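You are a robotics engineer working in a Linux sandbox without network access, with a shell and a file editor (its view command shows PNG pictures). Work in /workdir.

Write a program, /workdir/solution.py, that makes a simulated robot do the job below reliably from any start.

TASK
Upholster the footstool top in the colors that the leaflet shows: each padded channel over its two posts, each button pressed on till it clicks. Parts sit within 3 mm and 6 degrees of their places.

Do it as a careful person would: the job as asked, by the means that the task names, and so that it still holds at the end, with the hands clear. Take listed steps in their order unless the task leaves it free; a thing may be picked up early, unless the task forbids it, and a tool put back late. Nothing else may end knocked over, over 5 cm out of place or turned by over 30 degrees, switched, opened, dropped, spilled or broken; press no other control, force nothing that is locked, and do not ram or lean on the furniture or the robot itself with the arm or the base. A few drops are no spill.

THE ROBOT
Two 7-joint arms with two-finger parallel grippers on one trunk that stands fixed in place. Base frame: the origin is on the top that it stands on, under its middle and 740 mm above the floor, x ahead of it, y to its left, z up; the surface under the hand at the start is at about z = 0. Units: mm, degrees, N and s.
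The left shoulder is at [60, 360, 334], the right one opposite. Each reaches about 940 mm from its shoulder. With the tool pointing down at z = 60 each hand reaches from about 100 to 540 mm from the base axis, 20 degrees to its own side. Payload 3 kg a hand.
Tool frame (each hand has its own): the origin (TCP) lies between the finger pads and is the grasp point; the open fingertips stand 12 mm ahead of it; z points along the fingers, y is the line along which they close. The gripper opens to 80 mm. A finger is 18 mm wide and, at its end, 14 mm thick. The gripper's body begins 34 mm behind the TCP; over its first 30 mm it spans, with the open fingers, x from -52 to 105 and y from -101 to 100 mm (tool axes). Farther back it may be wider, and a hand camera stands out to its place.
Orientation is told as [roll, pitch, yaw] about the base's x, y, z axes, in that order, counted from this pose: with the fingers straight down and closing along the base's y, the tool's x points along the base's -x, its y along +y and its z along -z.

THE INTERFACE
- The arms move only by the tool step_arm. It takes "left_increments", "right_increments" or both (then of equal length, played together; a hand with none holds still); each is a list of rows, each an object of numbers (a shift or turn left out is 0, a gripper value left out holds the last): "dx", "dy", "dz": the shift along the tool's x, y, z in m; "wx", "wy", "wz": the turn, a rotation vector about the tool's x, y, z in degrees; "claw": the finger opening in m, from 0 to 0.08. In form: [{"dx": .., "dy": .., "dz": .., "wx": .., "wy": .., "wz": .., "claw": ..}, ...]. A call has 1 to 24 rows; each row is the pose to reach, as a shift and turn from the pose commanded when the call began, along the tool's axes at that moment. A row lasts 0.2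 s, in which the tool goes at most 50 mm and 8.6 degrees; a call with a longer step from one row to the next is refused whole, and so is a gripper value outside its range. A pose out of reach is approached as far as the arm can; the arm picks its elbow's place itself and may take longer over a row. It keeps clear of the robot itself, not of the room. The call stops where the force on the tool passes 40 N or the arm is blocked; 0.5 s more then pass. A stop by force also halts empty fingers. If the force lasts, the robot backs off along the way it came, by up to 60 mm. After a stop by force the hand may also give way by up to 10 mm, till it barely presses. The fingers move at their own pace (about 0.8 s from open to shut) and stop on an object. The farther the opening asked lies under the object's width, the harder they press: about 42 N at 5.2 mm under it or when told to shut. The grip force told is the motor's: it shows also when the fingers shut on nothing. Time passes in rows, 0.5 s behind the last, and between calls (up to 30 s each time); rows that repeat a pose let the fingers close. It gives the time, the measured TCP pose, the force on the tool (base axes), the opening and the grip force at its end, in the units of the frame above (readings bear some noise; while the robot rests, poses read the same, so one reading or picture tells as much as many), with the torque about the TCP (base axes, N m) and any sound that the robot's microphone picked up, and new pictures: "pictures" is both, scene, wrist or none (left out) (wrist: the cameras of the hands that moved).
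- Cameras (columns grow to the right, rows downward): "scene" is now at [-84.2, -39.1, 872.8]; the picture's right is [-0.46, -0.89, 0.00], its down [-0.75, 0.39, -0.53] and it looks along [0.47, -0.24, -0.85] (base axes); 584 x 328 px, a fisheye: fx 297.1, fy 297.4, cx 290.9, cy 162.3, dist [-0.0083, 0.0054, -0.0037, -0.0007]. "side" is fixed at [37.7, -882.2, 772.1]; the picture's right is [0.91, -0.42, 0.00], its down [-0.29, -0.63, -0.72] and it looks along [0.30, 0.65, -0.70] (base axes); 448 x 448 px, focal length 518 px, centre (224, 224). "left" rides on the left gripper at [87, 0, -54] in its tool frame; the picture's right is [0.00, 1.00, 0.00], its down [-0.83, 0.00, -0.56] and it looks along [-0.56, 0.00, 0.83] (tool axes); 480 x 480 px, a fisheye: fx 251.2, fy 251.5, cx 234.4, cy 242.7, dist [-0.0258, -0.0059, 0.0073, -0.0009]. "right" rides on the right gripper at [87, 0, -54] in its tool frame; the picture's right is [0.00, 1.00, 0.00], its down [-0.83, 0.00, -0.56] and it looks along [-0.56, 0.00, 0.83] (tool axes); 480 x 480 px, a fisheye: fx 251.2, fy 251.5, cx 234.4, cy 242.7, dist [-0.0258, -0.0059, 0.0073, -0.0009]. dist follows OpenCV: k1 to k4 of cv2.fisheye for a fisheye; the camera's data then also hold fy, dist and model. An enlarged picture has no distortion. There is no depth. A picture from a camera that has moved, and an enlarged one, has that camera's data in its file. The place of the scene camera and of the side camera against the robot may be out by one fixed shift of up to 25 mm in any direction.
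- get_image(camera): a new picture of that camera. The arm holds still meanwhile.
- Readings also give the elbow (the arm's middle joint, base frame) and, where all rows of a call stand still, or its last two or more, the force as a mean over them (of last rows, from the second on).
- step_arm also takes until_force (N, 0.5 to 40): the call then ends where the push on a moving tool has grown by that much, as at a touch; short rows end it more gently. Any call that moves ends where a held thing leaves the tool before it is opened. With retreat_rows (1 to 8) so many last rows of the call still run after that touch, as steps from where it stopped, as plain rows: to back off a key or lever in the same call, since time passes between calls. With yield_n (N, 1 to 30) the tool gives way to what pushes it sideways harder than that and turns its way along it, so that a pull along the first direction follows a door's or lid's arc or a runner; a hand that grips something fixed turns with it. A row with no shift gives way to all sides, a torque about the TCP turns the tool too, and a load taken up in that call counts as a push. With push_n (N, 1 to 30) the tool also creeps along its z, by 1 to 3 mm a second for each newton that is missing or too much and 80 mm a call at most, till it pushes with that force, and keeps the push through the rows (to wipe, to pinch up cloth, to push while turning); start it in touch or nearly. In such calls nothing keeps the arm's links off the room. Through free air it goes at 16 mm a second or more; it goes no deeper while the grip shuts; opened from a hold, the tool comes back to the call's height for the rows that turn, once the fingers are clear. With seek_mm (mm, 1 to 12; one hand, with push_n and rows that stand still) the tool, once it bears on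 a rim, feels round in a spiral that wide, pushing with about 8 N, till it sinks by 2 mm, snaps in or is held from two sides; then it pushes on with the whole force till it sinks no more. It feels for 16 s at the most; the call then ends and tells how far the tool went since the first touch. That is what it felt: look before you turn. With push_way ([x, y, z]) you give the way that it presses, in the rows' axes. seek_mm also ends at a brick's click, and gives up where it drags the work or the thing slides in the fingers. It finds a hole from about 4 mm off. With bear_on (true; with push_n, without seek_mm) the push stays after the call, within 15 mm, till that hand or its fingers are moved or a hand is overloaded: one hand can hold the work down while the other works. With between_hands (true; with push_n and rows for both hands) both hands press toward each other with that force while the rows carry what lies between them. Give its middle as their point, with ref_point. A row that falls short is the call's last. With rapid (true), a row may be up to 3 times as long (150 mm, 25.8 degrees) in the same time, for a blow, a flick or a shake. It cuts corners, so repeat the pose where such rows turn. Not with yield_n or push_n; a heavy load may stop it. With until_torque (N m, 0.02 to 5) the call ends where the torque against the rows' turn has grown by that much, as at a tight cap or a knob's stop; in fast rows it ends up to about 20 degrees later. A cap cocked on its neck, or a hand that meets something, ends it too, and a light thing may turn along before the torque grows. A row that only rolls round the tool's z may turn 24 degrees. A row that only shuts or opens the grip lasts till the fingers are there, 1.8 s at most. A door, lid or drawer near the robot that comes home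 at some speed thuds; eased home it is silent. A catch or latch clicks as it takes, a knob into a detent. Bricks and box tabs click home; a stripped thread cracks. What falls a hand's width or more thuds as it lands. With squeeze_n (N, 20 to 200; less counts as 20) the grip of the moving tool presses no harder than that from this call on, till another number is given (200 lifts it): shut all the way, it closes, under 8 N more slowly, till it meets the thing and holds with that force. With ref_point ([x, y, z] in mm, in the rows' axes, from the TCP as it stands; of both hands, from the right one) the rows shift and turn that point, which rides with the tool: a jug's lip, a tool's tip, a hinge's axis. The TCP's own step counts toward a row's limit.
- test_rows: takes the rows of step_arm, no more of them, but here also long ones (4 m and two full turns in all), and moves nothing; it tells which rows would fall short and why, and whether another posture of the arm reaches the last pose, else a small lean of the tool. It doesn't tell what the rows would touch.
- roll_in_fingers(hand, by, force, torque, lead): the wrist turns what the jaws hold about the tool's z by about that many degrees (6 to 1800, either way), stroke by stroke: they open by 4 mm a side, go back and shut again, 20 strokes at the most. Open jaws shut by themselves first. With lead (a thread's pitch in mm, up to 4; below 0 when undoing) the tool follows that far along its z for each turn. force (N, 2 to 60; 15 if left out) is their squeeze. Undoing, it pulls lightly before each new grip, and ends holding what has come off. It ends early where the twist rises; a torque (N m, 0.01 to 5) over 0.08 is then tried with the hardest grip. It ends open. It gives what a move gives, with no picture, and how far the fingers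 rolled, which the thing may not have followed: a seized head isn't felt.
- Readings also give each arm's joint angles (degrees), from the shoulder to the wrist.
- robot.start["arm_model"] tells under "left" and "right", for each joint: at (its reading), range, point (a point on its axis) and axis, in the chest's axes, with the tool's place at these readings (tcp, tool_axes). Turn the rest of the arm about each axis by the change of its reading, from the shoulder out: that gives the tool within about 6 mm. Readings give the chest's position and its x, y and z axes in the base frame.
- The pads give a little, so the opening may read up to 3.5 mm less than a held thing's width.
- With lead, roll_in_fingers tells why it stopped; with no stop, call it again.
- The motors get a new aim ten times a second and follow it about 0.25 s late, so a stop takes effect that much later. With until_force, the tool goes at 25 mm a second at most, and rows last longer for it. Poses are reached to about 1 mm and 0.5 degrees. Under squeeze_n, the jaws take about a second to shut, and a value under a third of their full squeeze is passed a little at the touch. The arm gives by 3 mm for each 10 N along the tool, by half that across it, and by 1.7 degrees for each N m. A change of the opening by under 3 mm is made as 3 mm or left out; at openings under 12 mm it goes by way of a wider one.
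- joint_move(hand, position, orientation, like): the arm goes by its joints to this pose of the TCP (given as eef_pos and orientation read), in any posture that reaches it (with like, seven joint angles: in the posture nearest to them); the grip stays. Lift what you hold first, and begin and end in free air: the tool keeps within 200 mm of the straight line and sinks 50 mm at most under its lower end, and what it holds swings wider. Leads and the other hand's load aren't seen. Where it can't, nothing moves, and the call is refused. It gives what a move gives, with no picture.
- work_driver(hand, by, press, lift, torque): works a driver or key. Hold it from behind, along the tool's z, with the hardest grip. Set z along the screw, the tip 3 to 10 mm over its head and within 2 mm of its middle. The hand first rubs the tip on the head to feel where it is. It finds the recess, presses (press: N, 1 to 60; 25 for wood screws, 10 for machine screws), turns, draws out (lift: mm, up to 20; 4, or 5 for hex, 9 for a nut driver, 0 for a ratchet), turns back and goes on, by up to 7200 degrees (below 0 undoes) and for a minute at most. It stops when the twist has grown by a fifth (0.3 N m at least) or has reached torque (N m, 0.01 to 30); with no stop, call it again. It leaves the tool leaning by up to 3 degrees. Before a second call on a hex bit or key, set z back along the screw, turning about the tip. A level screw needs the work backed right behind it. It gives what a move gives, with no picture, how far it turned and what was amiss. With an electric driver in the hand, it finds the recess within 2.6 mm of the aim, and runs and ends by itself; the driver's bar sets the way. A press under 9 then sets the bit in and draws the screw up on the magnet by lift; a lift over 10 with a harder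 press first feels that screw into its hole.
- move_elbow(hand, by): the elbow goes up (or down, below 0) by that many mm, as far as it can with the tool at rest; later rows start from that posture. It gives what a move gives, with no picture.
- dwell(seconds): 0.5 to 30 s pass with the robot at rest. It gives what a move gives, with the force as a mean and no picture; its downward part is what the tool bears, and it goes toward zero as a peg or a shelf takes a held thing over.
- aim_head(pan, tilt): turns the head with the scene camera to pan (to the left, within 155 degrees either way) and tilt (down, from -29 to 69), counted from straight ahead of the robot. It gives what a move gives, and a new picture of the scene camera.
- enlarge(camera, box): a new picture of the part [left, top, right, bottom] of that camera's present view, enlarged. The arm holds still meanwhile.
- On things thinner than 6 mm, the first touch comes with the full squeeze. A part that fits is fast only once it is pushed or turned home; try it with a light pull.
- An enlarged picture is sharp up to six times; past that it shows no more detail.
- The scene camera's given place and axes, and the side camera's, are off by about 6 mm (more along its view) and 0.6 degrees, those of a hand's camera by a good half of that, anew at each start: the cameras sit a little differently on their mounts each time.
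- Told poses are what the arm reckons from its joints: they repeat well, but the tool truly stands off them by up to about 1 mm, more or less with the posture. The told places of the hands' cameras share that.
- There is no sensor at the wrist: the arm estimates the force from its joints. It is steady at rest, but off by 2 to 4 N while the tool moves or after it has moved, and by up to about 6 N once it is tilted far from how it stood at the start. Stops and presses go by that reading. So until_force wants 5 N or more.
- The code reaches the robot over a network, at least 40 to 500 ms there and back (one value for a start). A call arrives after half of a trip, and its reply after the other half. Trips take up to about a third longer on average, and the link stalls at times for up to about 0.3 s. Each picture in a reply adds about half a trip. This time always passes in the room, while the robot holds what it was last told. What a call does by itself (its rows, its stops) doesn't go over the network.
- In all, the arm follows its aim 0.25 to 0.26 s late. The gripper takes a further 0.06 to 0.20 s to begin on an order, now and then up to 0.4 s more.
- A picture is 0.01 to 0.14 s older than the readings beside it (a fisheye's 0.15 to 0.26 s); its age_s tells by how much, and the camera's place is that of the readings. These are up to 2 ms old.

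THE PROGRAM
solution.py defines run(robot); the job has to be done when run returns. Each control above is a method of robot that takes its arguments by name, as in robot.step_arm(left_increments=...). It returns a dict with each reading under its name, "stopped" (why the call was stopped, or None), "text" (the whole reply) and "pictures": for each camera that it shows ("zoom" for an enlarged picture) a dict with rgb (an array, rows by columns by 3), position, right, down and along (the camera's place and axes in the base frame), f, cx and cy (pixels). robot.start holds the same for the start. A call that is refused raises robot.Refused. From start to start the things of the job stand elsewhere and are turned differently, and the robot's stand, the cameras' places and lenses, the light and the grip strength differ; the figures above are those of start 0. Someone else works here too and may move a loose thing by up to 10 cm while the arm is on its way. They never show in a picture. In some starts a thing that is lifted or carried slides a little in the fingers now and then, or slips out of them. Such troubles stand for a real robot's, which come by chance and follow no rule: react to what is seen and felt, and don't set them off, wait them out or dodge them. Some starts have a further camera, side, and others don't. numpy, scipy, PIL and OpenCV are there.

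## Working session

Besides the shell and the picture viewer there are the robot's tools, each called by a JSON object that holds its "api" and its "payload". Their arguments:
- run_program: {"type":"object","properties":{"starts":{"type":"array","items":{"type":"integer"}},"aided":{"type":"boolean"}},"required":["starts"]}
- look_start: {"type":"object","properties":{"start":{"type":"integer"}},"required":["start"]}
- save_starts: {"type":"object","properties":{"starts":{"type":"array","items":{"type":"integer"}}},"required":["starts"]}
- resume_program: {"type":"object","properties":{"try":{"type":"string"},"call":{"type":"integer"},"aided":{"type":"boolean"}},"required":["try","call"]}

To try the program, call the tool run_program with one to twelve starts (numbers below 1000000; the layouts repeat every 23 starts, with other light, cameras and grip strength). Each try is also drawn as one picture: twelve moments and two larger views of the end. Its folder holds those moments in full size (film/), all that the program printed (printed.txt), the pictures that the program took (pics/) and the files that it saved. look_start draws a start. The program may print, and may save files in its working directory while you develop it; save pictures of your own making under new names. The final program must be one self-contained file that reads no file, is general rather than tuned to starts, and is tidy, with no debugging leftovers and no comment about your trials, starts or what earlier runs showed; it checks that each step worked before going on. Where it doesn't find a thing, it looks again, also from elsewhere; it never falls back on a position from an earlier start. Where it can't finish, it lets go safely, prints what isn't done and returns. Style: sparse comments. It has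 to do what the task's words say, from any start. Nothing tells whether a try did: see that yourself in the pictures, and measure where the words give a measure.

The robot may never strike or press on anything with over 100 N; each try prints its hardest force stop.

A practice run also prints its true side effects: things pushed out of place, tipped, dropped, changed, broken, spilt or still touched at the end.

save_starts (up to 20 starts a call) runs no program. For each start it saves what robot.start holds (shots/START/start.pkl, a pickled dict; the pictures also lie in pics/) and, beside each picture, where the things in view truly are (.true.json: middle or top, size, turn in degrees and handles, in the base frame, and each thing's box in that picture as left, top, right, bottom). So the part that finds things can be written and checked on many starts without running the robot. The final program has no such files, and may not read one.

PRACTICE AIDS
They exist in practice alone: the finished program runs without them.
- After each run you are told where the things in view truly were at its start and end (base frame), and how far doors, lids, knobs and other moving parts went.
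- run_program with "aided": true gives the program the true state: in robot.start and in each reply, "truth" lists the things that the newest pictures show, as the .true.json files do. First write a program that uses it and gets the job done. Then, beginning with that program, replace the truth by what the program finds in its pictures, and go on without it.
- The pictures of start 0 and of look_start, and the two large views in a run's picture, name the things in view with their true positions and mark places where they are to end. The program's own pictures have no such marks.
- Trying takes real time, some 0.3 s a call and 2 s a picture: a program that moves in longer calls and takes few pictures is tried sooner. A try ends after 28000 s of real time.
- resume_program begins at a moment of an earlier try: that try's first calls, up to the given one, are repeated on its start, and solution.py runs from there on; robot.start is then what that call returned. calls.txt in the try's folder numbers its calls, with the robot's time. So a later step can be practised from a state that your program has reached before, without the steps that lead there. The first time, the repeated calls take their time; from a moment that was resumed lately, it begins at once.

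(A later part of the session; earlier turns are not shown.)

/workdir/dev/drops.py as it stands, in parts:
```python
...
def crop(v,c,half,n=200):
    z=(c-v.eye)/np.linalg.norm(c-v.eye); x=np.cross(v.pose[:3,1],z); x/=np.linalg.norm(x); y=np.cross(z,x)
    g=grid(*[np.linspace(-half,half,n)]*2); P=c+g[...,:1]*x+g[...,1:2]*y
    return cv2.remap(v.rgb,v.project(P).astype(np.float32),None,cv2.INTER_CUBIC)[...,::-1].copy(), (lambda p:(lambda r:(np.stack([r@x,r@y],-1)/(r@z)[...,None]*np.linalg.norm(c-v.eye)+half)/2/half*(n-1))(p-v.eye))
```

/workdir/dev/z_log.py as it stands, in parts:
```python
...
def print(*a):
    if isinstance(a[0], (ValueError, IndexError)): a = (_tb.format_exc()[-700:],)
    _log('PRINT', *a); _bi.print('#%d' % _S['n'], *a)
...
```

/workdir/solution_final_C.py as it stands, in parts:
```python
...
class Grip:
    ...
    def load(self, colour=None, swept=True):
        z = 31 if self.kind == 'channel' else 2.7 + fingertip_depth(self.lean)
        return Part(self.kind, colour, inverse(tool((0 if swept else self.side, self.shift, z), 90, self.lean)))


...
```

{"api": "run_program", "payload": {"starts": [598,599,600,601,602]}}

```text
start 598: the program ran to its end; ended at 833 s after 535 calls; force stops 0; side effects: none; picture: runs/046_start598/film.png
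truly, at the start (base frame, mm): footstool board middle [299.0, -185.0, 25.0], turned -2.0 degrees; padded channel middle [296.0, 76.0, 16.0], turned -79.0 degrees; padded channel middle [556.0, 184.0, 16.0], turned -60.0 degrees; padded channel middle [316.0, -472.0, 16.0], turned -108.0 degrees; padded channel middle [335.0, -364.0, 16.0], turned -87.0 degrees; covered button middle [243.0, 172.0, 7.0], turned -81.0 degrees; covered button middle [132.0, 184.0, 7.0], turned -68.0 degrees; covered button middle [206.0, -8.0, 7.0], turned 95.0 degrees; covered button middle [419.0, -12.0, 7.0], turned -166.0 degrees; covered button middle [287.0, -575.0, 7.0], turned 114.0 degrees; covered button middle [169.0, -335.0, 7.0], turned 79.0 degrees; covered button middle [474.0, -587.0, 7.0], turned 21.0 degrees; covered button middle [460.0, -437.0, 7.0], turned 103.0 degrees; leaflet middle [562.0, -173.0, 133.0], turned -89.0 degrees; wiring chart middle [811.0, -150.0, 195.0], turned 90.0 degrees
truly, at the end (base frame, mm): footstool board middle [299.0, -185.0, 25.0], turned -2.0 degrees; padded channel middle [213.0, -184.0, 30.0], turned 179.0 degrees; padded channel middle [269.0, -185.0, 30.0], turned 178.0 degrees; padded channel middle [326.0, -187.0, 30.0], turned -2.0 degrees; padded channel middle [382.0, -189.0, 30.0], turned 179.0 degrees; covered button middle [212.0, -225.0, 50.0], turned -161.0 degrees; covered button middle [215.0, -142.0, 50.0], turned 169.0 degrees; covered button middle [269.0, -227.0, 50.0], turned 97.0 degrees; covered button middle [271.0, -143.0, 50.0], turned 172.0 degrees; covered button middle [325.0, -229.0, 50.0], turned 44.0 degrees; covered button middle [328.0, -145.0, 50.0], turned 85.0 degrees; covered button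 middle [384.0, -146.0, 50.0], turned 85.0 degrees; covered button middle [382.0, -230.0, 50.0], turned 141.0 degrees
the teal channel slipped out of the fingers
the orange channel slipped out of the fingers
The footstool top is upholstered.

start 599: the program ran to its end; ended at 641 s after 424 calls; force stops 1, the hardest at 40 N; side effects: none; picture: runs/046_start599/film.png
truly, at the start (base frame, mm): footstool board middle [333.0, -103.0, 25.0], turned -16.0 degrees; padded channel middle [315.0, 86.0, 16.0], turned -87.0 degrees; padded channel middle [484.0, 180.0, 16.0], turned 78.0 degrees; padded channel middle [302.0, -375.0, 16.0], turned 87.0 degrees; padded channel middle [368.0, -282.0, 16.0], turned -88.0 degrees; covered button middle [295.0, 179.0, 7.0], turned -88.0 degrees; covered button middle [234.0, 258.0, 7.0], turned -178.0 degrees; covered button middle [357.0, 293.0, 7.0], turned -20.0 degrees; covered button middle [472.0, 302.0, 7.0], turned 173.0 degrees; covered button middle [408.0, -512.0, 7.0], turned -47.0 degrees; covered button middle [470.0, -427.0, 7.0], turned 150.0 degrees; covered button middle [213.0, -524.0, 7.0], turned -101.0 degrees; covered button middle [113.0, -157.0, 7.0], turned 97.0 degrees; leaflet middle [609.0, -164.0, 133.0], turned -93.0 degrees; wiring chart middle [861.0, -100.0, 195.0], turned 90.0 degrees
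truly, at the end (base frame, mm): footstool board middle [333.0, -103.0, 25.0], turned -16.0 degrees; padded channel middle [250.0, -80.0, 30.0], turned -16.0 degrees; padded channel middle [306.0, -95.0, 30.0], turned 164.0 degrees; padded channel middle [359.0, -111.0, 30.0], turned 164.0 degrees; padded channel middle [415.0, -126.0, 30.0], turned -16.0 degrees; covered button middle [239.0, -120.0, 50.0], turned -157.0 degrees; covered button middle [262.0, -40.0, 50.0], turned 168.0 degrees; covered button middle [293.0, -136.0, 50.0], turned -33.0 degrees; covered button middle [317.0, -55.0, 50.0], turned 165.0 degrees; covered button middle [371.0, -71.0, 50.0], turned 20.0 degrees; covered button middle [348.0, -152.0, 50.0], turned -157.0 degrees; covered button middle [402.0, -167.0, 50.0], turned 108.0 degrees; covered button middle [425.0, -87.0, 50.0], turned 129.0 degrees
the teal channel is not where it was
The footstool top is upholstered.

start 600: the program ran to its end; ended at 623 s after 430 calls; force stops 1, the hardest at 40 N; side effects: none; picture: runs/046_start600/film.png
truly, at the start (base frame, mm): footstool board middle [351.0, -77.0, 25.0], turned -43.0 degrees; padded channel middle [213.0, 54.0, 16.0], turned -40.0 degrees; padded channel middle [121.0, 132.0, 16.0], turned -72.0 degrees; padded channel middle [574.0, -283.0, 16.0], turned 152.0 degrees; padded channel middle [725.0, -368.0, 16.0], turned 118.0 degrees; covered button middle [273.0, -193.0, 7.0], turned 137.0 degrees; covered button middle [237.0, 275.0, 7.0], turned -144.0 degrees; covered button middle [266.0, 334.0, 7.0], turned -68.0 degrees; covered button middle [50.0, 208.0, 7.0], turned -175.0 degrees; covered button middle [202.0, -229.0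, 7.0], turned 167.0 degrees; covered button middle [449.0, -426.0, 7.0], turned -17.0 degrees; covered button middle [532.0, -163.0, 7.0], turned 150.0 degrees; covered button middle [679.0, -76.0, 7.0], turned 65.0 degrees; leaflet middle [498.0, 100.0, 133.0], turned -44.0 degrees; wiring chart middle [680.0, 256.0, 195.0], turned 135.0 degrees
truly, at the end (base frame, mm): footstool board middle [351.0, -77.0, 25.0], turned -43.0 degrees; padded channel middle [288.0, -20.0, 30.0], turned -43.0 degrees; padded channel middle [329.0, -58.0, 30.0], turned -43.0 degrees; padded channel middle [370.0, -97.0, 30.0], turned 137.0 degrees; padded channel middle [412.0, -134.0, 30.0], turned 138.0 degrees; covered button middle [260.0, -51.0, 50.0], turned 143.0 degrees; covered button middle [316.0, 11.0, 50.0], turned -166.0 degrees; covered button middle [358.0, -27.0, 50.0], turned -110.0 degrees; covered button middle [301.0, -89.0, 50.0], turned -74.0 degrees; covered button middle [343.0, -128.0, 50.0], turned 179.0 degrees; covered button middle [400.0, -66.0, 50.0], turned 35.0 degrees; covered button middle [384.0, -166.0, 50.0], turned 162.0 degrees; covered button middle [441.0, -104.0, 50.0], turned 95.0 degrees
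The footstool top is upholstered.

start 601: the program ran to its end; ended at 2665 s after 1339 calls; force stops 1, the hardest at 40 N; side effects: none; picture: runs/046_start601/film.png
truly, at the start (base frame, mm): footstool board middle [295.0, -179.0, 25.0], turned 49.0 degrees; padded channel middle [118.0, -124.0, 16.0], turned 129.0 degrees; padded channel middle [217.0, 160.0, 16.0], turned -50.0 degrees; padded channel middle [543.0, -286.0, 16.0], turned -34.0 degrees; padded channel middle [464.0, -234.0, 16.0], turned -40.0 degrees; covered button middle [0.0, 213.0, 7.0], turned -152.0 degrees; covered button middle [264.0, 315.0, 7.0], turned 92.0 degrees; covered button middle [166.0, 227.0, 7.0], turned -62.0 degrees; covered button middle [94.0, -50.0, 7.0], turned 63.0 degrees; covered button middle [538.0, -421.0, 7.0], turned -48.0 degrees; covered button middle [340.0, -339.0, 7.0], turned 23.0 degrees; covered button middle [757.0, -287.0, 7.0], turned -5.0 degrees; covered button middle [666.0, -329.0, 7.0], turned -7.0 degrees; leaflet middle [499.0, 58.0, 133.0], turned -47.0 degrees; wiring chart middle [680.0, 256.0, 195.0], turned 135.0 degrees
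truly, at the end (base frame, mm): footstool board middle [295.0, -178.0, 25.0], turned 48.0 degrees; padded channel middle [238.0, -242.0, 30.0], turned -132.0 degrees; padded channel middle [277.0, -200.0, 30.0], turned 49.0 degrees; padded channel middle [314.0, -158.0, 30.0], turned 48.0 degrees; padded channel middle [351.0, -115.0, 30.0], turned 49.0 degrees; covered button middle [270.0, -270.0, 50.0], turned 64.0 degrees; covered button middle [208.0, -214.0, 50.0], turned 44.0 degrees; covered button middle [245.0, -172.0, 50.0], turned 142.0 degrees; covered button middle [308.0, -228.0, 50.0], turned 22.0 degrees; covered button middle [345.0, -186.0, 50.0], turned 27.0 degrees; covered button middle [283.0, -130.0, 50.0], turned 39.0 degrees; covered button middle [383.0, -144.0, 50.0], turned 21.0 degrees; covered button middle [320.0, -88.0, 50.0], turned 70.0 degrees
the cream button is not where it was
the cream button is not where it was
the teal button does not go on
the grey button has shifted in the fingers
the grip on the grey button is wrong
the grip on the grey button is wrong
no hand gets at the grey button
the grey button has shifted in the fingers
The footstool top is upholstered.

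start 602: the program ran to its end; ended at 790 s after 457 calls; force stops 1, the hardest at 40 N; side effects: none; picture: runs/046_start602/film.png
truly, at the start (base frame, mm): footstool board middle [344.0, -81.0, 25.0], turned -45.0 degrees; padded channel middle [234.0, 75.0, 16.0], turned -53.0 degrees; padded channel middle [257.0, 257.0, 16.0], turned -51.0 degrees; padded channel middle [442.0, -526.0, 16.0], turned 144.0 degrees; padded channel middle [168.0, -243.0, 16.0], turned 20.0 degrees; covered button middle [192.0, 309.0, 7.0], turned -118.0 degrees; covered button middle [75.0, 147.0, 7.0], turned -111.0 degrees; covered button middle [98.0, -113.0, 7.0], turned 141.0 degrees; covered button middle [68.0, 72.0, 7.0], turned 52.0 degrees; covered button middle [601.0, -444.0, 7.0], turned -107.0 degrees; covered button middle [501.0, -187.0, 7.0], turned 90.0 degrees; covered button middle [309.0, -334.0, 7.0], turned -180.0 degrees; covered button middle [397.0, -252.0, 7.0], turned -47.0 degrees; leaflet middle [532.0, 77.0, 133.0], turned -44.0 degrees; wiring chart middle [680.0, 256.0, 195.0], turned 135.0 degrees
truly, at the end (base frame, mm): footstool board middle [324.0, -104.0, 25.0], turned -45.0 degrees; padded channel middle [263.0, -44.0, 30.0], turned -45.0 degrees; padded channel middle [303.0, -84.0, 30.0], turned -45.0 degrees; padded channel middle [343.0, -123.0, 30.0], turned 135.0 degrees; padded channel middle [383.0, -164.0, 30.0], turned 136.0 degrees; covered button middle [233.0, -75.0, 50.0], turned -26.0 degrees; covered button middle [292.0, -15.0, 50.0], turned -168.0 degrees; covered button middle [332.0, -54.0, 50.0], turned -167.0 degrees; covered button middle [273.0, -114.0, 50.0], turned 76.0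 degrees; covered button middle [314.0, -154.0, 50.0], turned -45.0 degrees; covered button middle [372.0, -94.0, 50.0], turned 107.0 degrees; covered button middle [413.0, -134.0, 50.0], turned -36.0 degrees; covered button middle [354.0, -193.0, 50.0], turned -36.0 degrees
The footstool top is upholstered.
```

```bash
cd /workdir; python3 - <<'E'
from PIL import Image
import glob
ims=[]
for s in (598,599,600,601,602):
    im=Image.open(f'runs/046_start{s}/film.png'); print(im.size, sorted(glob.glob(f'runs/046_start{s}/film/*'))[-1])
    ims.append(Image.open(sorted(glob.glob(f'runs/046_start{s}/film/*'))[-1]).convert('RGB'))
w,h=ims[0].size; print(w,h)
S=Image.new('RGB',(2*w,3*h))
for k,im in enumerate(ims): S.paste(im,(k%2*w,k//2*h))
S=S.resize((int(S.width*1.4),int(S.height*1.4)),Image.LANCZOS); S.save('v/end46.png')
E
cat runs/046_start601/printed.txt; ls runs/046_start601/pics | wc -l
```

```text
(1280, 1000) runs/046_start598/film/11_833s.png
(1280, 1000) runs/046_start599/film/11_641s.png
(1280, 1000) runs/046_start600/film/11_623s.png
(1280, 1000) runs/046_start601/film/11_2665s.png
(1280, 1000) runs/046_start602/film/11_790s.png
640 400
the cream button is not where it was
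the cream button is not where it was
the teal button does not go on
the grey button has shifted in the fingers
the grip on the grey button is wrong
the grip on the grey button is wrong
no hand gets at the grey button
the grey button has shifted in the fingers
The footstool top is upholstered.
594
```

View /workdir/v/end46.png

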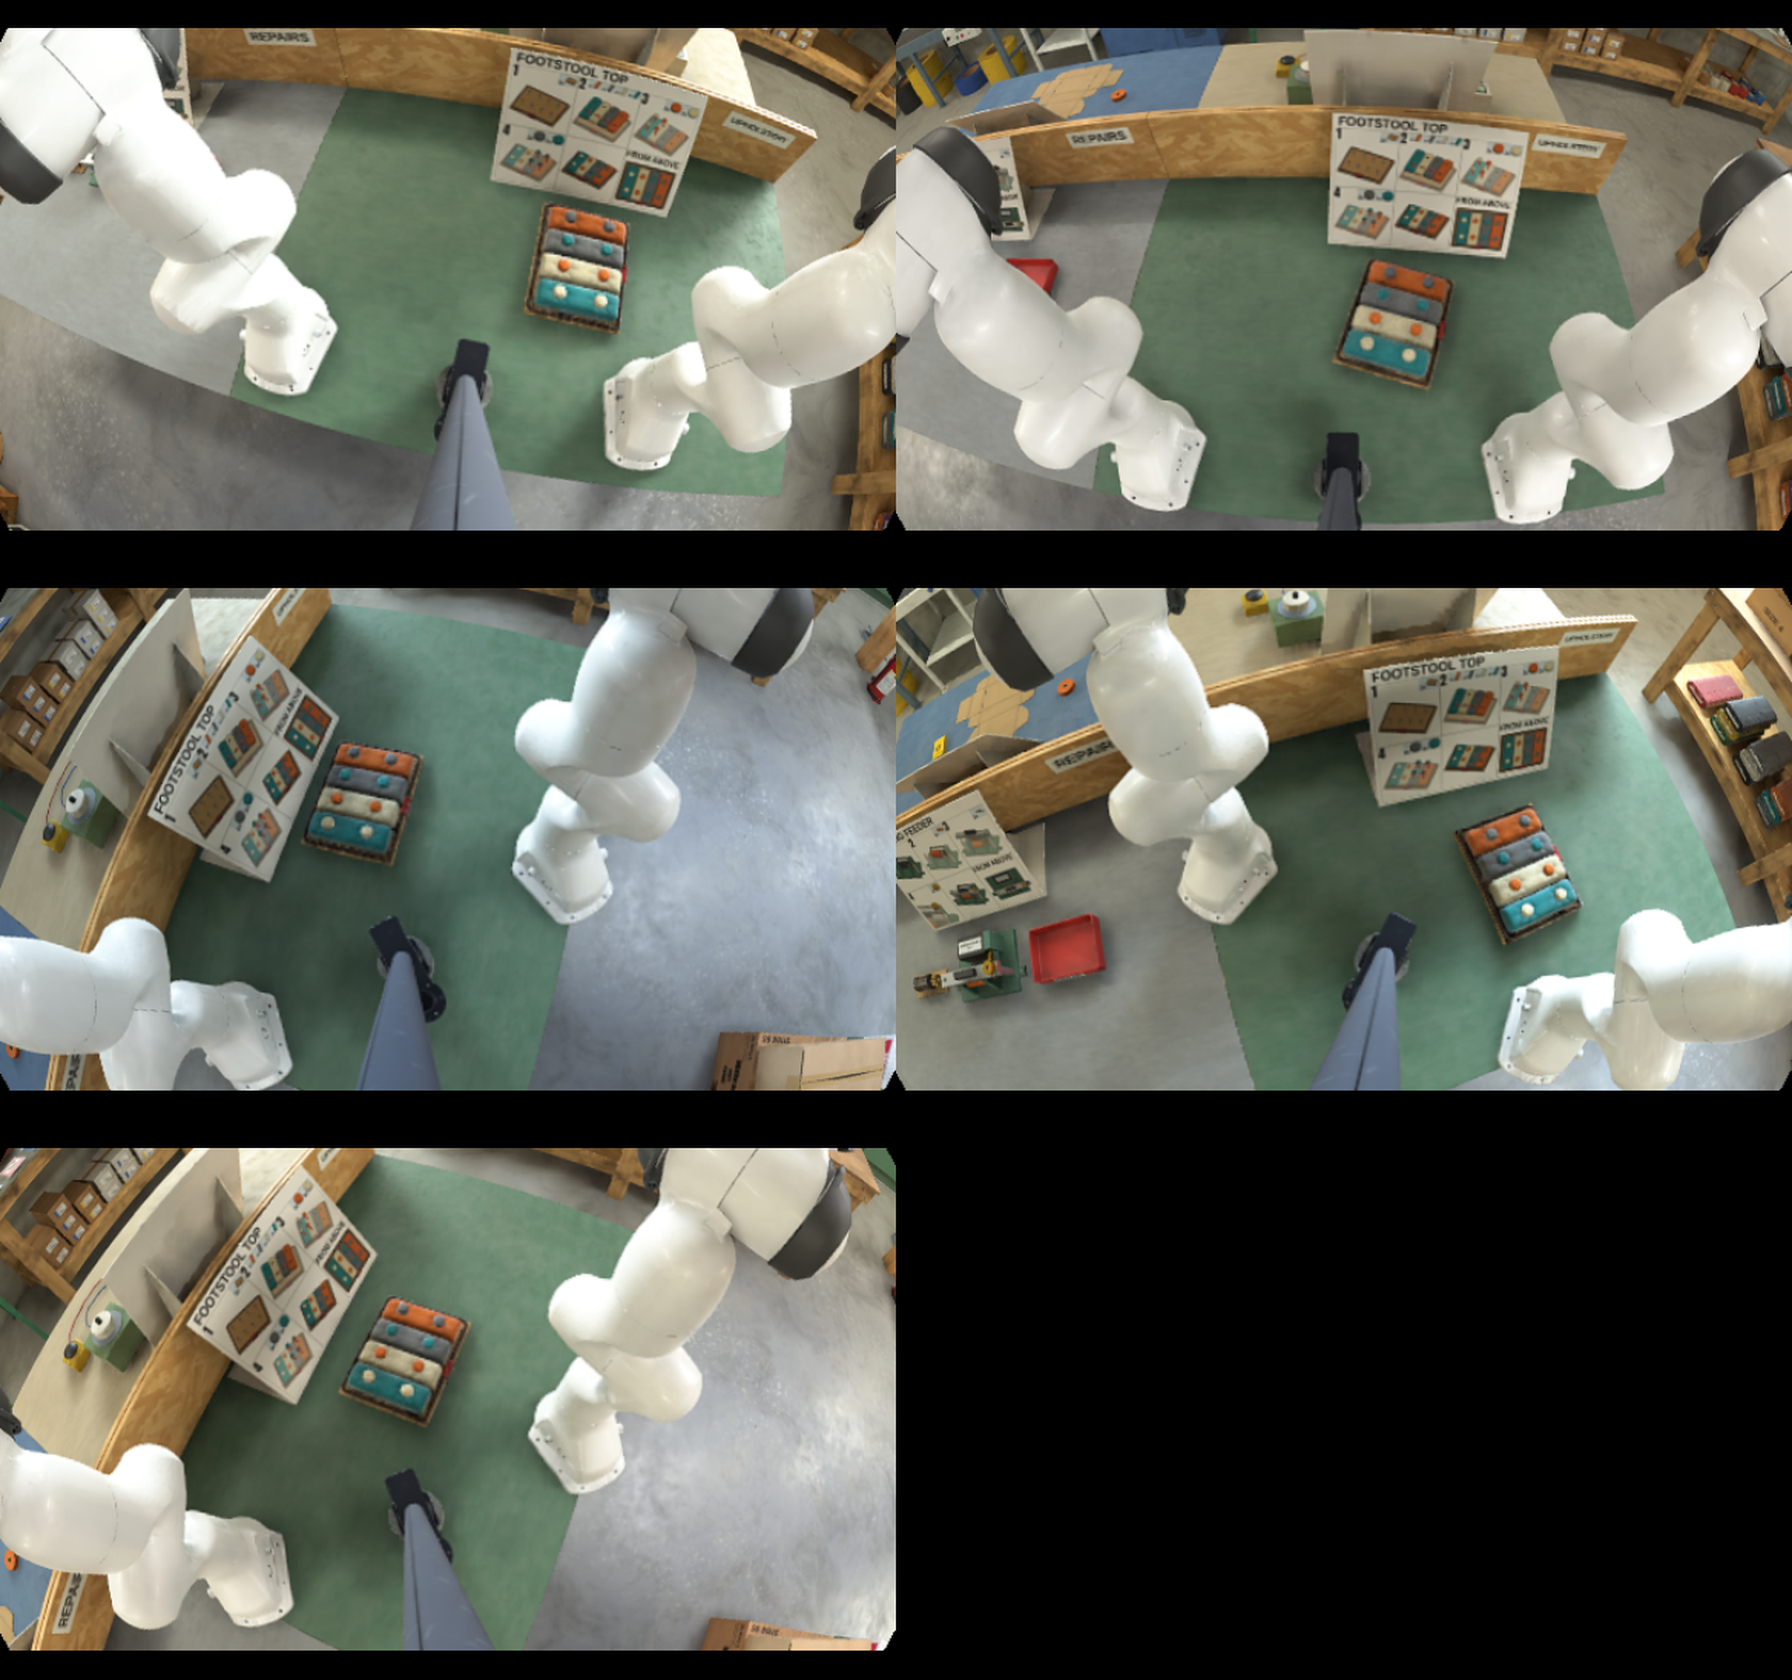

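{"api": "run_program", "payload": {"starts": [603,604,605,606,607]}}

```text
start 603: the program ran to its end; ended at 1127 s after 572 calls; force stops 0; side effects: none; picture: runs/047_start603/film.png
truly, at the start (base frame, mm): footstool board middle [336.0, -151.0, 25.0], turned -90.0 degrees; padded channel middle [520.0, 241.0, 16.0], turned 153.0 degrees; padded channel middle [265.0, 66.0, 16.0], turned -117.0 degrees; padded channel middle [281.0, -551.0, 16.0], turned -117.0 degrees; padded channel middle [358.0, -338.0, 16.0], turned -83.0 degrees; covered button middle [357.0, 186.0, 7.0], turned -146.0 degrees; covered button middle [416.0, 268.0, 7.0], turned -63.0 degrees; covered button middle [135.0, 263.0, 7.0], turned 32.0 degrees; covered button middle [181.0, -163.0, 7.0], turned 17.0 degrees; covered button middle [567.0, -474.0, 7.0], turned 88.0 degrees; covered button middle [478.0, -437.0, 7.0], turned -31.0 degrees; covered button middle [275.0, -416.0, 7.0], turned 10.0 degrees; covered button middle [44.0, -239.0, 7.0], turned 91.0 degrees; leaflet middle [576.0, -136.0, 133.0], turned -90.0 degrees; wiring chart middle [811.0, -150.0, 195.0], turned 90.0 degrees
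truly, at the end (base frame, mm): footstool board middle [336.0, -151.0, 25.0], turned -90.0 degrees; padded channel middle [336.0, -65.0, 30.0], turned -90.0 degrees; padded channel middle [336.0, -122.0, 30.0], turned -90.0 degrees; padded channel middle [335.0, -178.0, 30.0], turned 90.0 degrees; padded channel middle [336.0, -234.0, 30.0], turned -90.0 degrees; covered button middle [377.0, -65.0, 50.0], turned -170.0 degrees; covered button middle [293.0, -65.0, 50.0], turned -113.0 degrees; covered button middle [377.0, -122.0, 50.0], turned 142.0 degrees; covered button middle [293.0, -122.0, 50.0], turned 30.0 degrees; covered button middle [377.0, -178.0, 50.0], turned 132.0 degrees; covered button middle [293.0, -178.0, 50.0], turned 166.0 degrees; covered button middle [293.0, -235.0, 50.0], turned 123.0 degrees; covered button middle [377.0, -235.0, 50.0], turned 91.0 degrees
the teal channel slipped out of the fingers
The footstool top is upholstered.

start 604: the program ran to its end; ended at 870 s after 496 calls; force stops 1, the hardest at 40 N; side effects: none; picture: runs/047_start604/film.png
truly, at the start (base frame, mm): footstool board middle [290.0, -4.0, 25.0], turned -44.0 degrees; padded channel middle [164.0, 126.0, 16.0], turned -43.0 degrees; padded channel middle [82.0, 195.0, 16.0], turned -56.0 degrees; padded channel middle [486.0, -202.0, 16.0], turned -24.0 degrees; padded channel middle [404.0, -143.0, 16.0], turned -45.0 degrees; covered button middle [4.0, 84.0, 7.0], turned 57.0 degrees; covered button middle [106.0, -128.0, 7.0], turned -31.0 degrees; covered button middle [-53.0, 226.0, 7.0], turned 144.0 degrees; covered button middle [226.0, 340.0, 7.0], turned 133.0 degrees; covered button middle [562.0,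 -361.0, 7.0], turned -17.0 degrees; covered button middle [640.0, -14.0, 7.0], turned -86.0 degrees; covered button middle [415.0, -315.0, 7.0], turned -2.0 degrees; covered button middle [607.0, -108.0, 7.0], turned 138.0 degrees; leaflet middle [440.0, 155.0, 133.0], turned -44.0 degrees; wiring chart middle [609.0, 326.0, 195.0], turned 135.0 degrees
truly, at the end (base frame, mm): footstool board middle [261.0, -52.0, 25.0], turned -44.0 degrees; padded channel middle [198.0, 7.0, 30.0], turned -44.0 degrees; padded channel middle [239.0, -33.0, 30.0], turned -44.0 degrees; padded channel middle [280.0, -71.0, 30.0], turned -44.0 degrees; padded channel middle [321.0, -111.0, 30.0], turned -44.0 degrees; covered button middle [170.0, -24.0, 50.0], turned 47.0 degrees; covered button middle [228.0, 37.0, 50.0], turned 97.0 degrees; covered button middle [268.0, -2.0, 50.0], turned 163.0 degrees; covered button middle [210.0, -63.0, 50.0], turned 86.0 degrees; covered button middle [251.0, -102.0, 50.0], turned 30.0 degrees; covered button middle [309.0, -41.0, 50.0], turned -55.0 degrees; covered button middle [350.0, -80.0, 50.0], turned 25.0 degrees; covered button middle [292.0, -141.0, 50.0], turned 115.0 degrees
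The footstool top is upholstered.

start 605: the program ran to its end; ended at 626 s after 418 calls; force stops 0; side effects: none; picture: runs/047_start605/film.png
truly, at the start (base frame, mm): footstool board middle [361.0, -72.0, 25.0], turned -45.0 degrees; padded channel middle [214.0, 53.0, 16.0], turned -37.0 degrees; padded channel middle [106.0, 107.0, 16.0], turned -50.0 degrees; padded channel middle [496.0, -339.0, 16.0], turned -30.0 degrees; padded channel middle [500.0, -193.0, 16.0], turned -42.0 degrees; covered button middle [110.0, -53.0, 7.0], turned -17.0 degrees; covered button middle [110.0, -172.0, 7.0], turned -95.0 degrees; covered button middle [208.0, 247.0, 7.0], turned -63.0 degrees; covered button middle [-59.0, 54.0, 7.0], turned 129.0 degrees; covered button middle [254.0, -271.0, 7.0], turned 68.0 degrees; covered button middle [334.0, -261.0, 7.0], turned 108.0 degrees; covered button middle [580.0, -221.0, 7.0], turned 3.0 degrees; covered button middle [612.0, -403.0, 7.0], turned 109.0 degrees; leaflet middle [484.0, 128.0, 133.0], turned -46.0 degrees; wiring chart middle [680.0, 256.0, 195.0], turned 135.0 degrees
truly, at the end (base frame, mm): footstool board middle [360.0, -72.0, 25.0], turned -45.0 degrees; padded channel middle [300.0, -11.0, 30.0], turned -45.0 degrees; padded channel middle [339.0, -52.0, 30.0], turned -45.0 degrees; padded channel middle [379.0, -91.0, 30.0], turned -45.0 degrees; padded channel middle [419.0, -132.0, 30.0], turned -45.0 degrees; covered button middle [330.0, 18.0, 50.0], turned 17.0 degrees; covered button middle [270.0, -41.0, 50.0], turned -73.0 degrees; covered button middle [369.0, -22.0, 50.0], turned -93.0 degrees; covered button middle [310.0, -82.0, 50.0], turned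 80.0 degrees; covered button middle [350.0, -122.0, 50.0], turned 79.0 degrees; covered button middle [409.0, -63.0, 50.0], turned 126.0 degrees; covered button middle [389.0, -162.0, 50.0], turned -5.0 degrees; covered button middle [449.0, -103.0, 50.0], turned 146.0 degrees
The footstool top is upholstered.

start 606: the program ran to its end; ended at 857 s after 482 calls; force stops 0; side effects: none; picture: runs/047_start606/film.png
truly, at the start (base frame, mm): footstool board middle [254.0, -208.0, 25.0], turned -130.0 degrees; padded channel middle [99.0, -74.0, 16.0], turned 128.0 degrees; padded channel middle [147.0, 135.0, 16.0], turned -46.0 degrees; padded channel middle [462.0, -420.0, 16.0], turned -119.0 degrees; padded channel middle [440.0, -249.0, 16.0], turned -45.0 degrees; covered button middle [260.0, 307.0, 7.0], turned -58.0 degrees; covered button middle [23.0, 183.0, 7.0], turned -179.0 degrees; covered button middle [96.0, 179.0, 7.0], turned -92.0 degrees; covered button middle [373.0, -67.0, 7.0], turned 134.0 degrees; covered button middle [561.0, -283.0, 7.0], turned -52.0 degrees; covered button middle [642.0, -222.0, 7.0], turned -115.0 degrees; covered button middle [656.0, -412.0, 7.0], turned -104.0 degrees; covered button middle [678.0, -350.0, 7.0], turned -15.0 degrees; leaflet middle [490.0, 33.0, 133.0], turned -42.0 degrees; wiring chart middle [644.0, 220.0, 195.0], turned 135.0 degrees
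truly, at the end (base frame, mm): footstool board middle [254.0, -208.0, 25.0], turned -130.0 degrees; padded channel middle [308.0, -142.0, 30.0], turned 51.0 degrees; padded channel middle [272.0, -184.0, 30.0], turned -130.0 degrees; padded channel middle [235.0, -228.0, 30.0], turned -129.0 degrees; padded channel middle [200.0, -271.0, 30.0], turned -130.0 degrees; covered button middle [340.0, -168.0, 50.0], turned -101.0 degrees; covered button middle [276.0, -115.0, 50.0], turned 14.0 degrees; covered button middle [304.0, -212.0, 50.0], turned 62.0 degrees; covered button middle [240.0, -158.0, 50.0], turned 113.0 degrees; covered button middle [204.0, -202.0, 50.0], turned -141.0 degrees; covered button middle [268.0, -255.0, 50.0], turned -152.0 degrees; covered button middle [232.0, -299.0, 50.0], turned 82.0 degrees; covered button middle [168.0, -246.0, 50.0], turned 30.0 degrees
the teal channel is not where it was
The footstool top is upholstered.

start 607: the program ran to its end; ended at 575 s after 389 calls; force stops 1, the hardest at 40 N; side effects: none; picture: runs/047_start607/film.png
truly, at the start (base frame, mm): footstool board middle [345.0, -153.0, 25.0], turned -94.0 degrees; padded channel middle [306.0, 61.0, 16.0], turned -81.0 degrees; padded channel middle [530.0, 156.0, 16.0], turned -85.0 degrees; padded channel middle [258.0, -454.0, 16.0], turned -110.0 degrees; padded channel middle [339.0, -344.0, 16.0], turned -95.0 degrees; covered button middle [185.0, 187.0, 7.0], turned 34.0 degrees; covered button middle [392.0, 147.0, 7.0], turned -135.0 degrees; covered button middle [402.0, 243.0, 7.0], turned 52.0 degrees; covered button middle [120.0, -113.0, 7.0], turned 141.0 degrees; covered button middle [606.0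, -433.0, 7.0], turned 93.0 degrees; covered button middle [366.0, -601.0, 7.0], turned -38.0 degrees; covered button middle [389.0, -458.0, 7.0], turned -107.0 degrees; covered button middle [542.0, -499.0, 7.0], turned -121.0 degrees; leaflet middle [571.0, -164.0, 133.0], turned -90.0 degrees; wiring chart middle [811.0, -150.0, 195.0], turned 90.0 degrees
truly, at the end (base frame, mm): footstool board middle [345.0, -153.0, 25.0], turned -94.0 degrees; padded channel middle [351.0, -67.0, 30.0], turned -94.0 degrees; padded channel middle [347.0, -123.0, 30.0], turned -94.0 degrees; padded channel middle [342.0, -180.0, 30.0], turned -94.0 degrees; padded channel middle [338.0, -237.0, 30.0], turned -94.0 degrees; covered button middle [392.0, -70.0, 50.0], turned -3.0 degrees; covered button middle [308.0, -64.0, 50.0], turned -142.0 degrees; covered button middle [304.0, -121.0, 50.0], turned 36.0 degrees; covered button middle [388.0, -127.0, 50.0], turned -176.0 degrees; covered button middle [384.0, -183.0, 50.0], turned 136.0 degrees; covered button middle [300.0, -177.0, 50.0], turned -122.0 degrees; covered button middle [380.0, -239.0, 50.0], turned -72.0 degrees; covered button middle [296.0, -233.0, 50.0], turned -148.0 degrees
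the grey channel is not where it was
The footstool top is upholstered.
```

```bash
cd /workdir; python3 - <<'E'
from PIL import Image
import glob, numpy as np
ims=[Image.open(sorted(glob.glob(f'runs/047_start{s}/film/*'))[-1]).convert('RGB') for s in (603,604,605,606,607)]
w,h=ims[0].size
S=Image.new('RGB',(2*w,3*h))
for k,im in enumerate(ims): S.paste(im,(k%2*w,k//2*h))
S.resize((int(S.width*1.3),int(S.height*1.3)),Image.LANCZOS).save('v/end47.png')
E={598:((299,-185,-2),[(213,-184,179),(269,-185,178),(326,-187,-2),(382,-189,179)]),599:((333,-103,-16),[(250,-80,-16),(306,-95,164),(359,-111,164),(415,-126,-16)]),
600:((351,-77,-43),[(288,-20,-43),(329,-58,-43),(370,-97,137),(412,-134,138)]),601:((295,-178,48),[(238,-242,-132),(277,-200,49),(314,-158,48),(351,-115,49)]),
602:((324,-104,-45),[(263,-44,-45),(303,-84,-45),(343,-123,135),(383,-164,136)]),603:((336,-151,-90),[(336,-65,-90),(336,-122,-90),(335,-178,90),(336,-234,-90)]),
604:((261,-52,-44),[(198,7,-44),(239,-33,-44),(280,-71,-44),(321,-111,-44)]),605:((360,-72,-45),[(300,-11,-45),(339,-52,-45),(379,-91,-45),(419,-132,-45)]),
606:((254,-208,-130),[(308,-142,51),(272,-184,-130),(235,-228,-129),(200,-271,-130)]),607:((345,-153,-94),[(351,-67,-94),(347,-123,-94),(342,-180,-94),(338,-237,-94)])}
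for s,((x,y,a),C) in E.items():
    c,n=np.cos(np.radians(a)),np.sin(np.radians(a)); P=np.array([((u-x)*c+(v-y)*n,-(u-x)*n+(v-y)*c) for u,v,_ in C])
    print(s,np.round(P-np.c_[56.5*np.array([-1.5,-.5,.5,1.5]),np.zeros(4)],1).tolist(),[(t-a+90)%180-90 for *_,t in C])
E
grep -c . runs/046_start601/calls.txt; ls runs/046_start601/pics | grep png | sed -n '1p;$p'
```

```text
598 [[-1.2, -2.0], [-1.7, -1.0], [-1.2, -1.1], [-1.7, -1.1]] [1, 0, 0, 1]
599 [[-1.4, -0.8], [0.1, 0.2], [-1.1, -0.5], [0.4, 0.5]] [0, 0, 0, 0]
600 [[-0.2, -1.3], [-0.8, -1.1], [-0.7, -1.7], [-1.3, -0.1]] [0, 0, 0, 1]
601 [[-1.0, -0.5], [-0.1, -1.3], [-0.7, -0.7], [-0.5, 0.5]] [0, 1, 0, 1]
602 [[-0.8, -0.7], [-0.7, -0.7], [-1.4, -0.0], [-0.6, -0.7]] [0, 0, 0, 1]
603 [[-1.2, 0.0], [-0.8, 0.0], [-1.2, -1.0], [-1.8, -0.0]] [0, 0, 0, 0]
604 [[-1.6, -1.3], [-0.8, -1.6], [-1.4, -0.5], [-0.6, -0.8]] [0, 0, 0, 0]
605 [[-0.8, 0.7], [-0.7, -0.7], [-1.4, -0.0], [-0.6, -0.7]] [0, 0, 0, 0]
606 [[-0.5, -1.1], [-1.7, -1.6], [-0.7, -1.7], [-1.8, -0.9]] [1, 0, 1, 0]
607 [[-1.5, -0.0], [-1.8, -0.1], [-1.1, -1.1], [-0.5, -1.1]] [0, 0, 0, 0]
1331
000_left.png
999_left.png
```

View /workdir/v/end47.png

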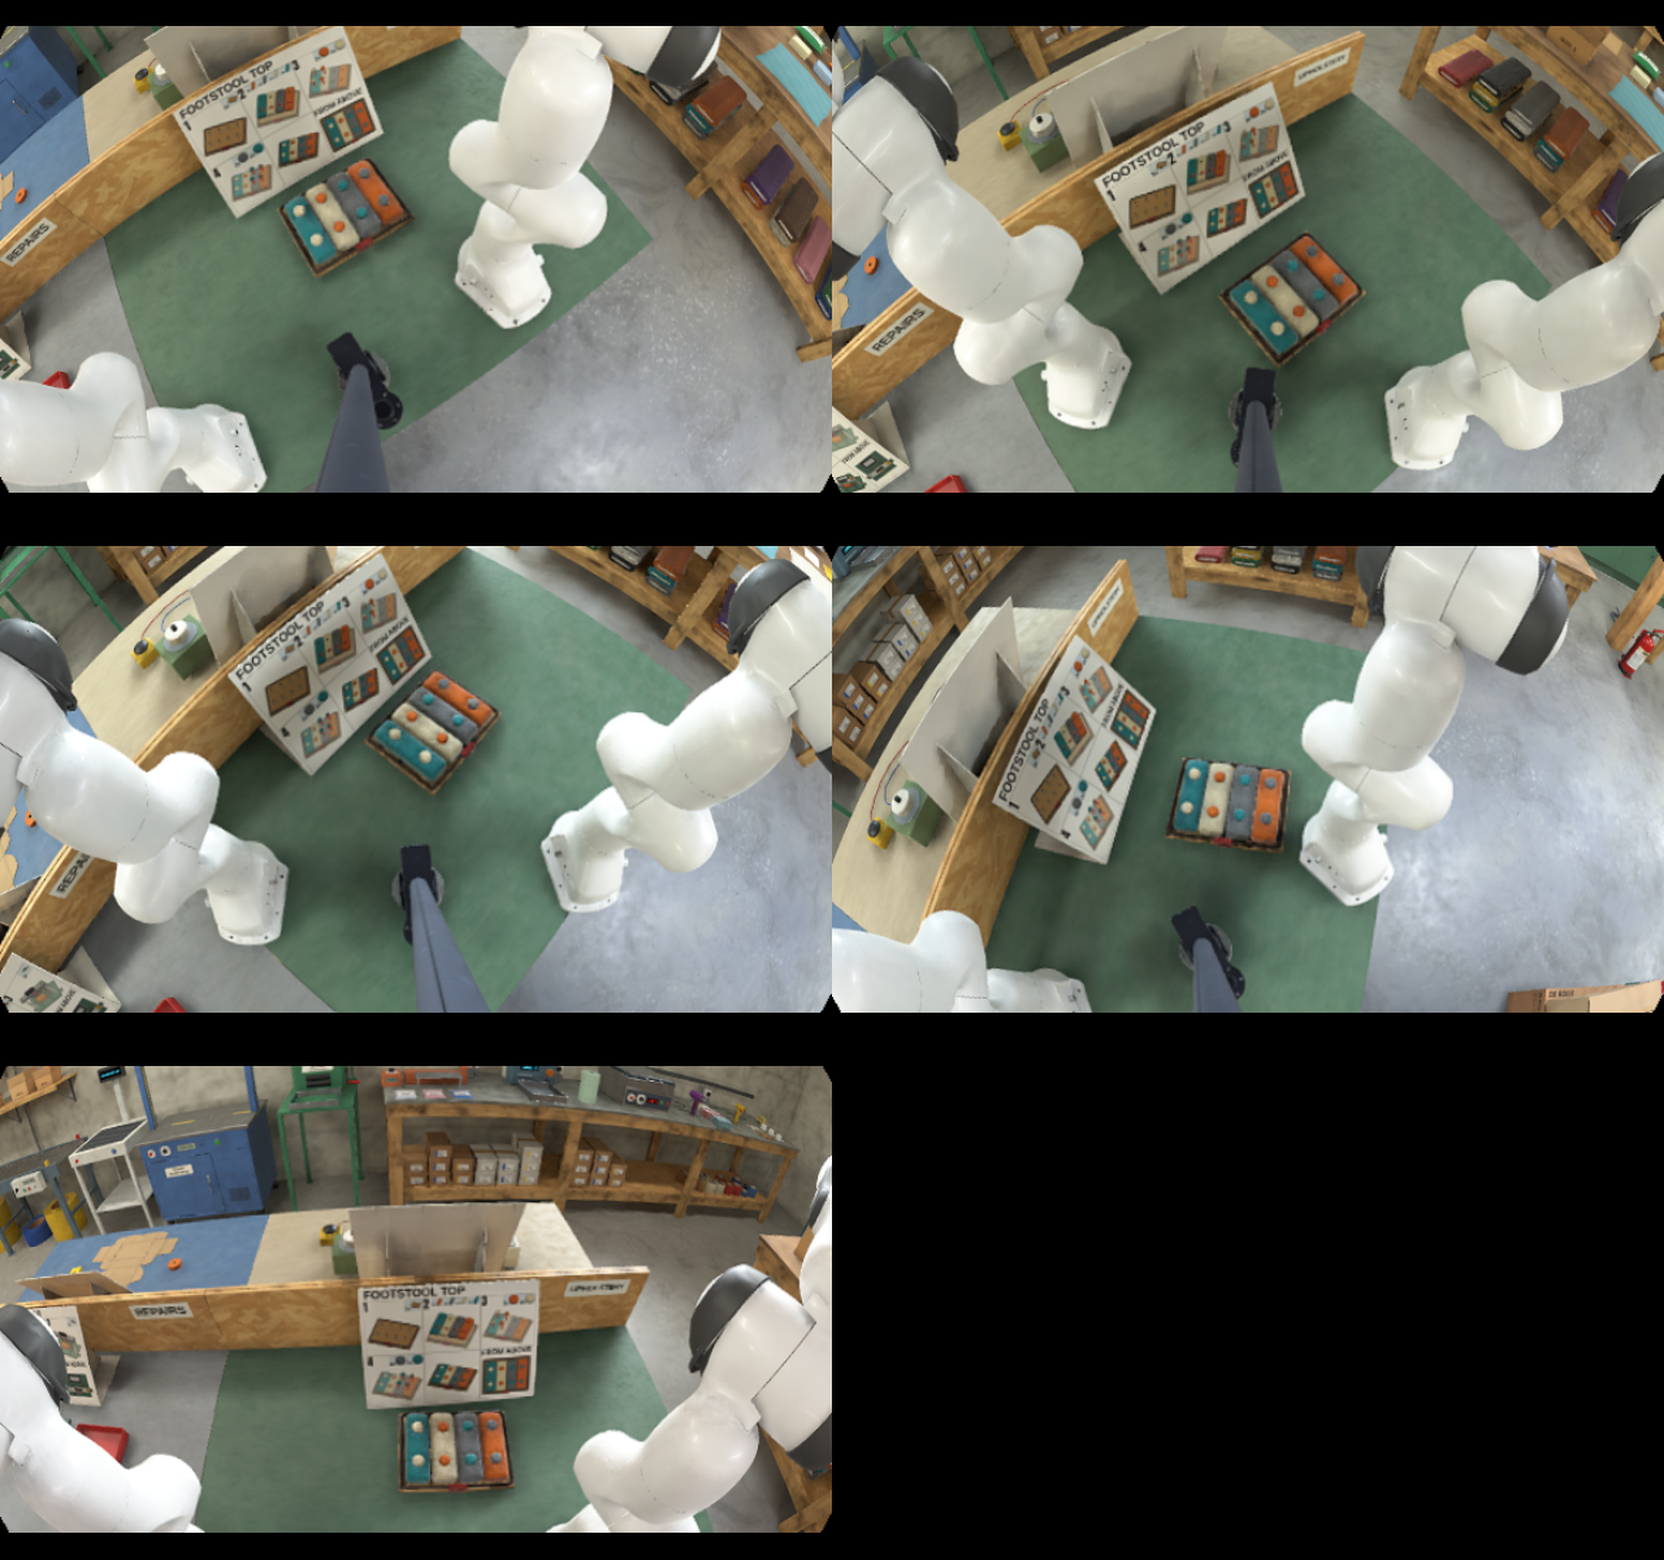

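View /workdir/runs/046_start601/film.png

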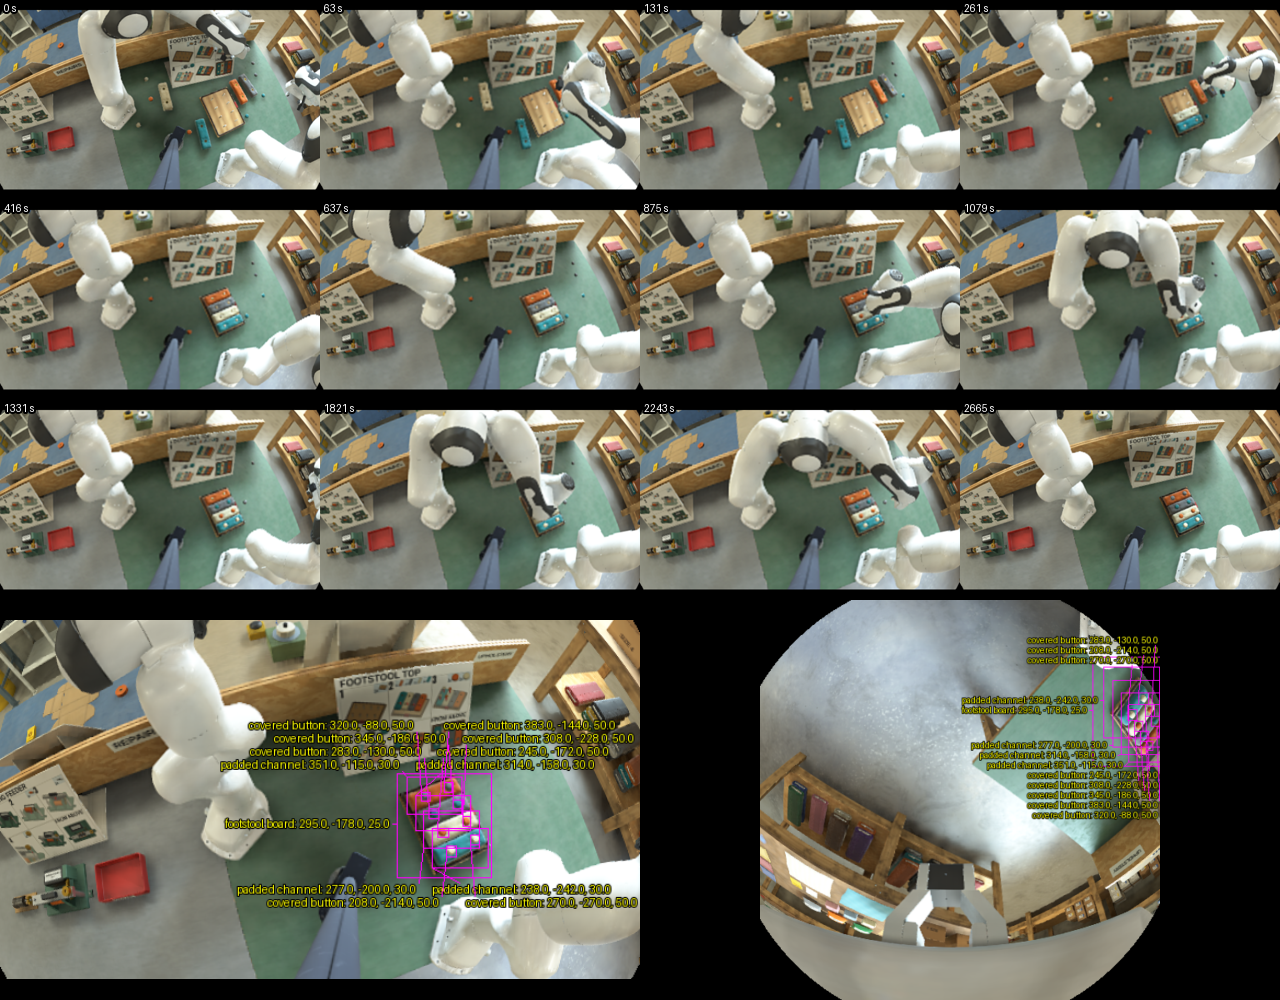

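```bash
cd /workdir && cmp solution.py solution_final_C.py && cmp solution.py runs/047_start607/solution.py && echo same; grep -n "open(\|pickle\|truth\|import os\|print(" solution.py; grep -n "#" solution.py | cut -c1-170; python3 - <<'E'
import glob,re,json
from PIL import Image, ImageDraw
F=sorted(glob.glob('runs/046_start601/pics/*.png'),key=lambda f:int(re.findall(r'(\d+)_\w+\.png',f)[0]))
print(len(F))
sel=[]
for f in F:
    try: d=json.load(open(f[:-4]+'.json'))
    except Exception: continue
    n=int(re.findall(r'(\d+)_\w+\.png',f)[0])
    if n>430 and d['position'][2]<175: sel.append((n,f,d['position']))
print(len(sel)); sel=sel[::max(1,len(sel)//35+1)][:35]
S=Image.new('RGB',(7*240,5*240))
for k,(n,f,p) in enumerate(sel):
    im=Image.open(f).convert('RGB').crop((115,110,355,350)); ImageDraw.Draw(im).text((3,3),f'{n} {f[-9:-4]} {[round(x) for x in p]}',fill=(255,255,0)); S.paste(im,(k%7*240,k//7*240))
S.save('v/a.png')
E
```

```text
same
2290:                print(slip)
2293:                print(trouble)
2323:    print('Not done: ' + ', '.join(undone) if undone else 'The footstool top is upholstered.')
15:# Lengths in mm. The board's x runs across the channels; its tag is on the -y side.
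26:# Steps, across and along the jaws, by which a part is felt onto its posts.
31:# Link number, centre (from the right shoulder, all joints at zero), radius.
40:# Centre in the right hand's tool frame, radius. The camera and its stalk come first.
52:# Least clearance of the body, of the fingers, from the robot itself and above the table.
169:    pose: np.ndarray  # the middle of its underside; in the tool frame while it is held
398:                # Near the ends of its joints the arm comes back from the gate in another posture.
525:# By opening: open fingers push with the back or the pad of one of them, shut ones with their back or their edge.
531:# Direction from the part's y, length, pushes.
555:# Colour against the mat's; the least and most of it, as shares; the spread across it.
560:# Red and blue against green, and lightness, of the leaflet's inks against its paper.
1099:# Points on the covered faces, and their outward normals.
1104:# Middles of round marks, the radii inside and outside their edges, the way they face, and whether there is an edge.
1404:        self.parts, self.strays = [], []  # upright on the mat; lying anyhow, with no score until they are found
2217:    PATIENCE = 5400  # seconds, after which no further step is begun
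297
97
```

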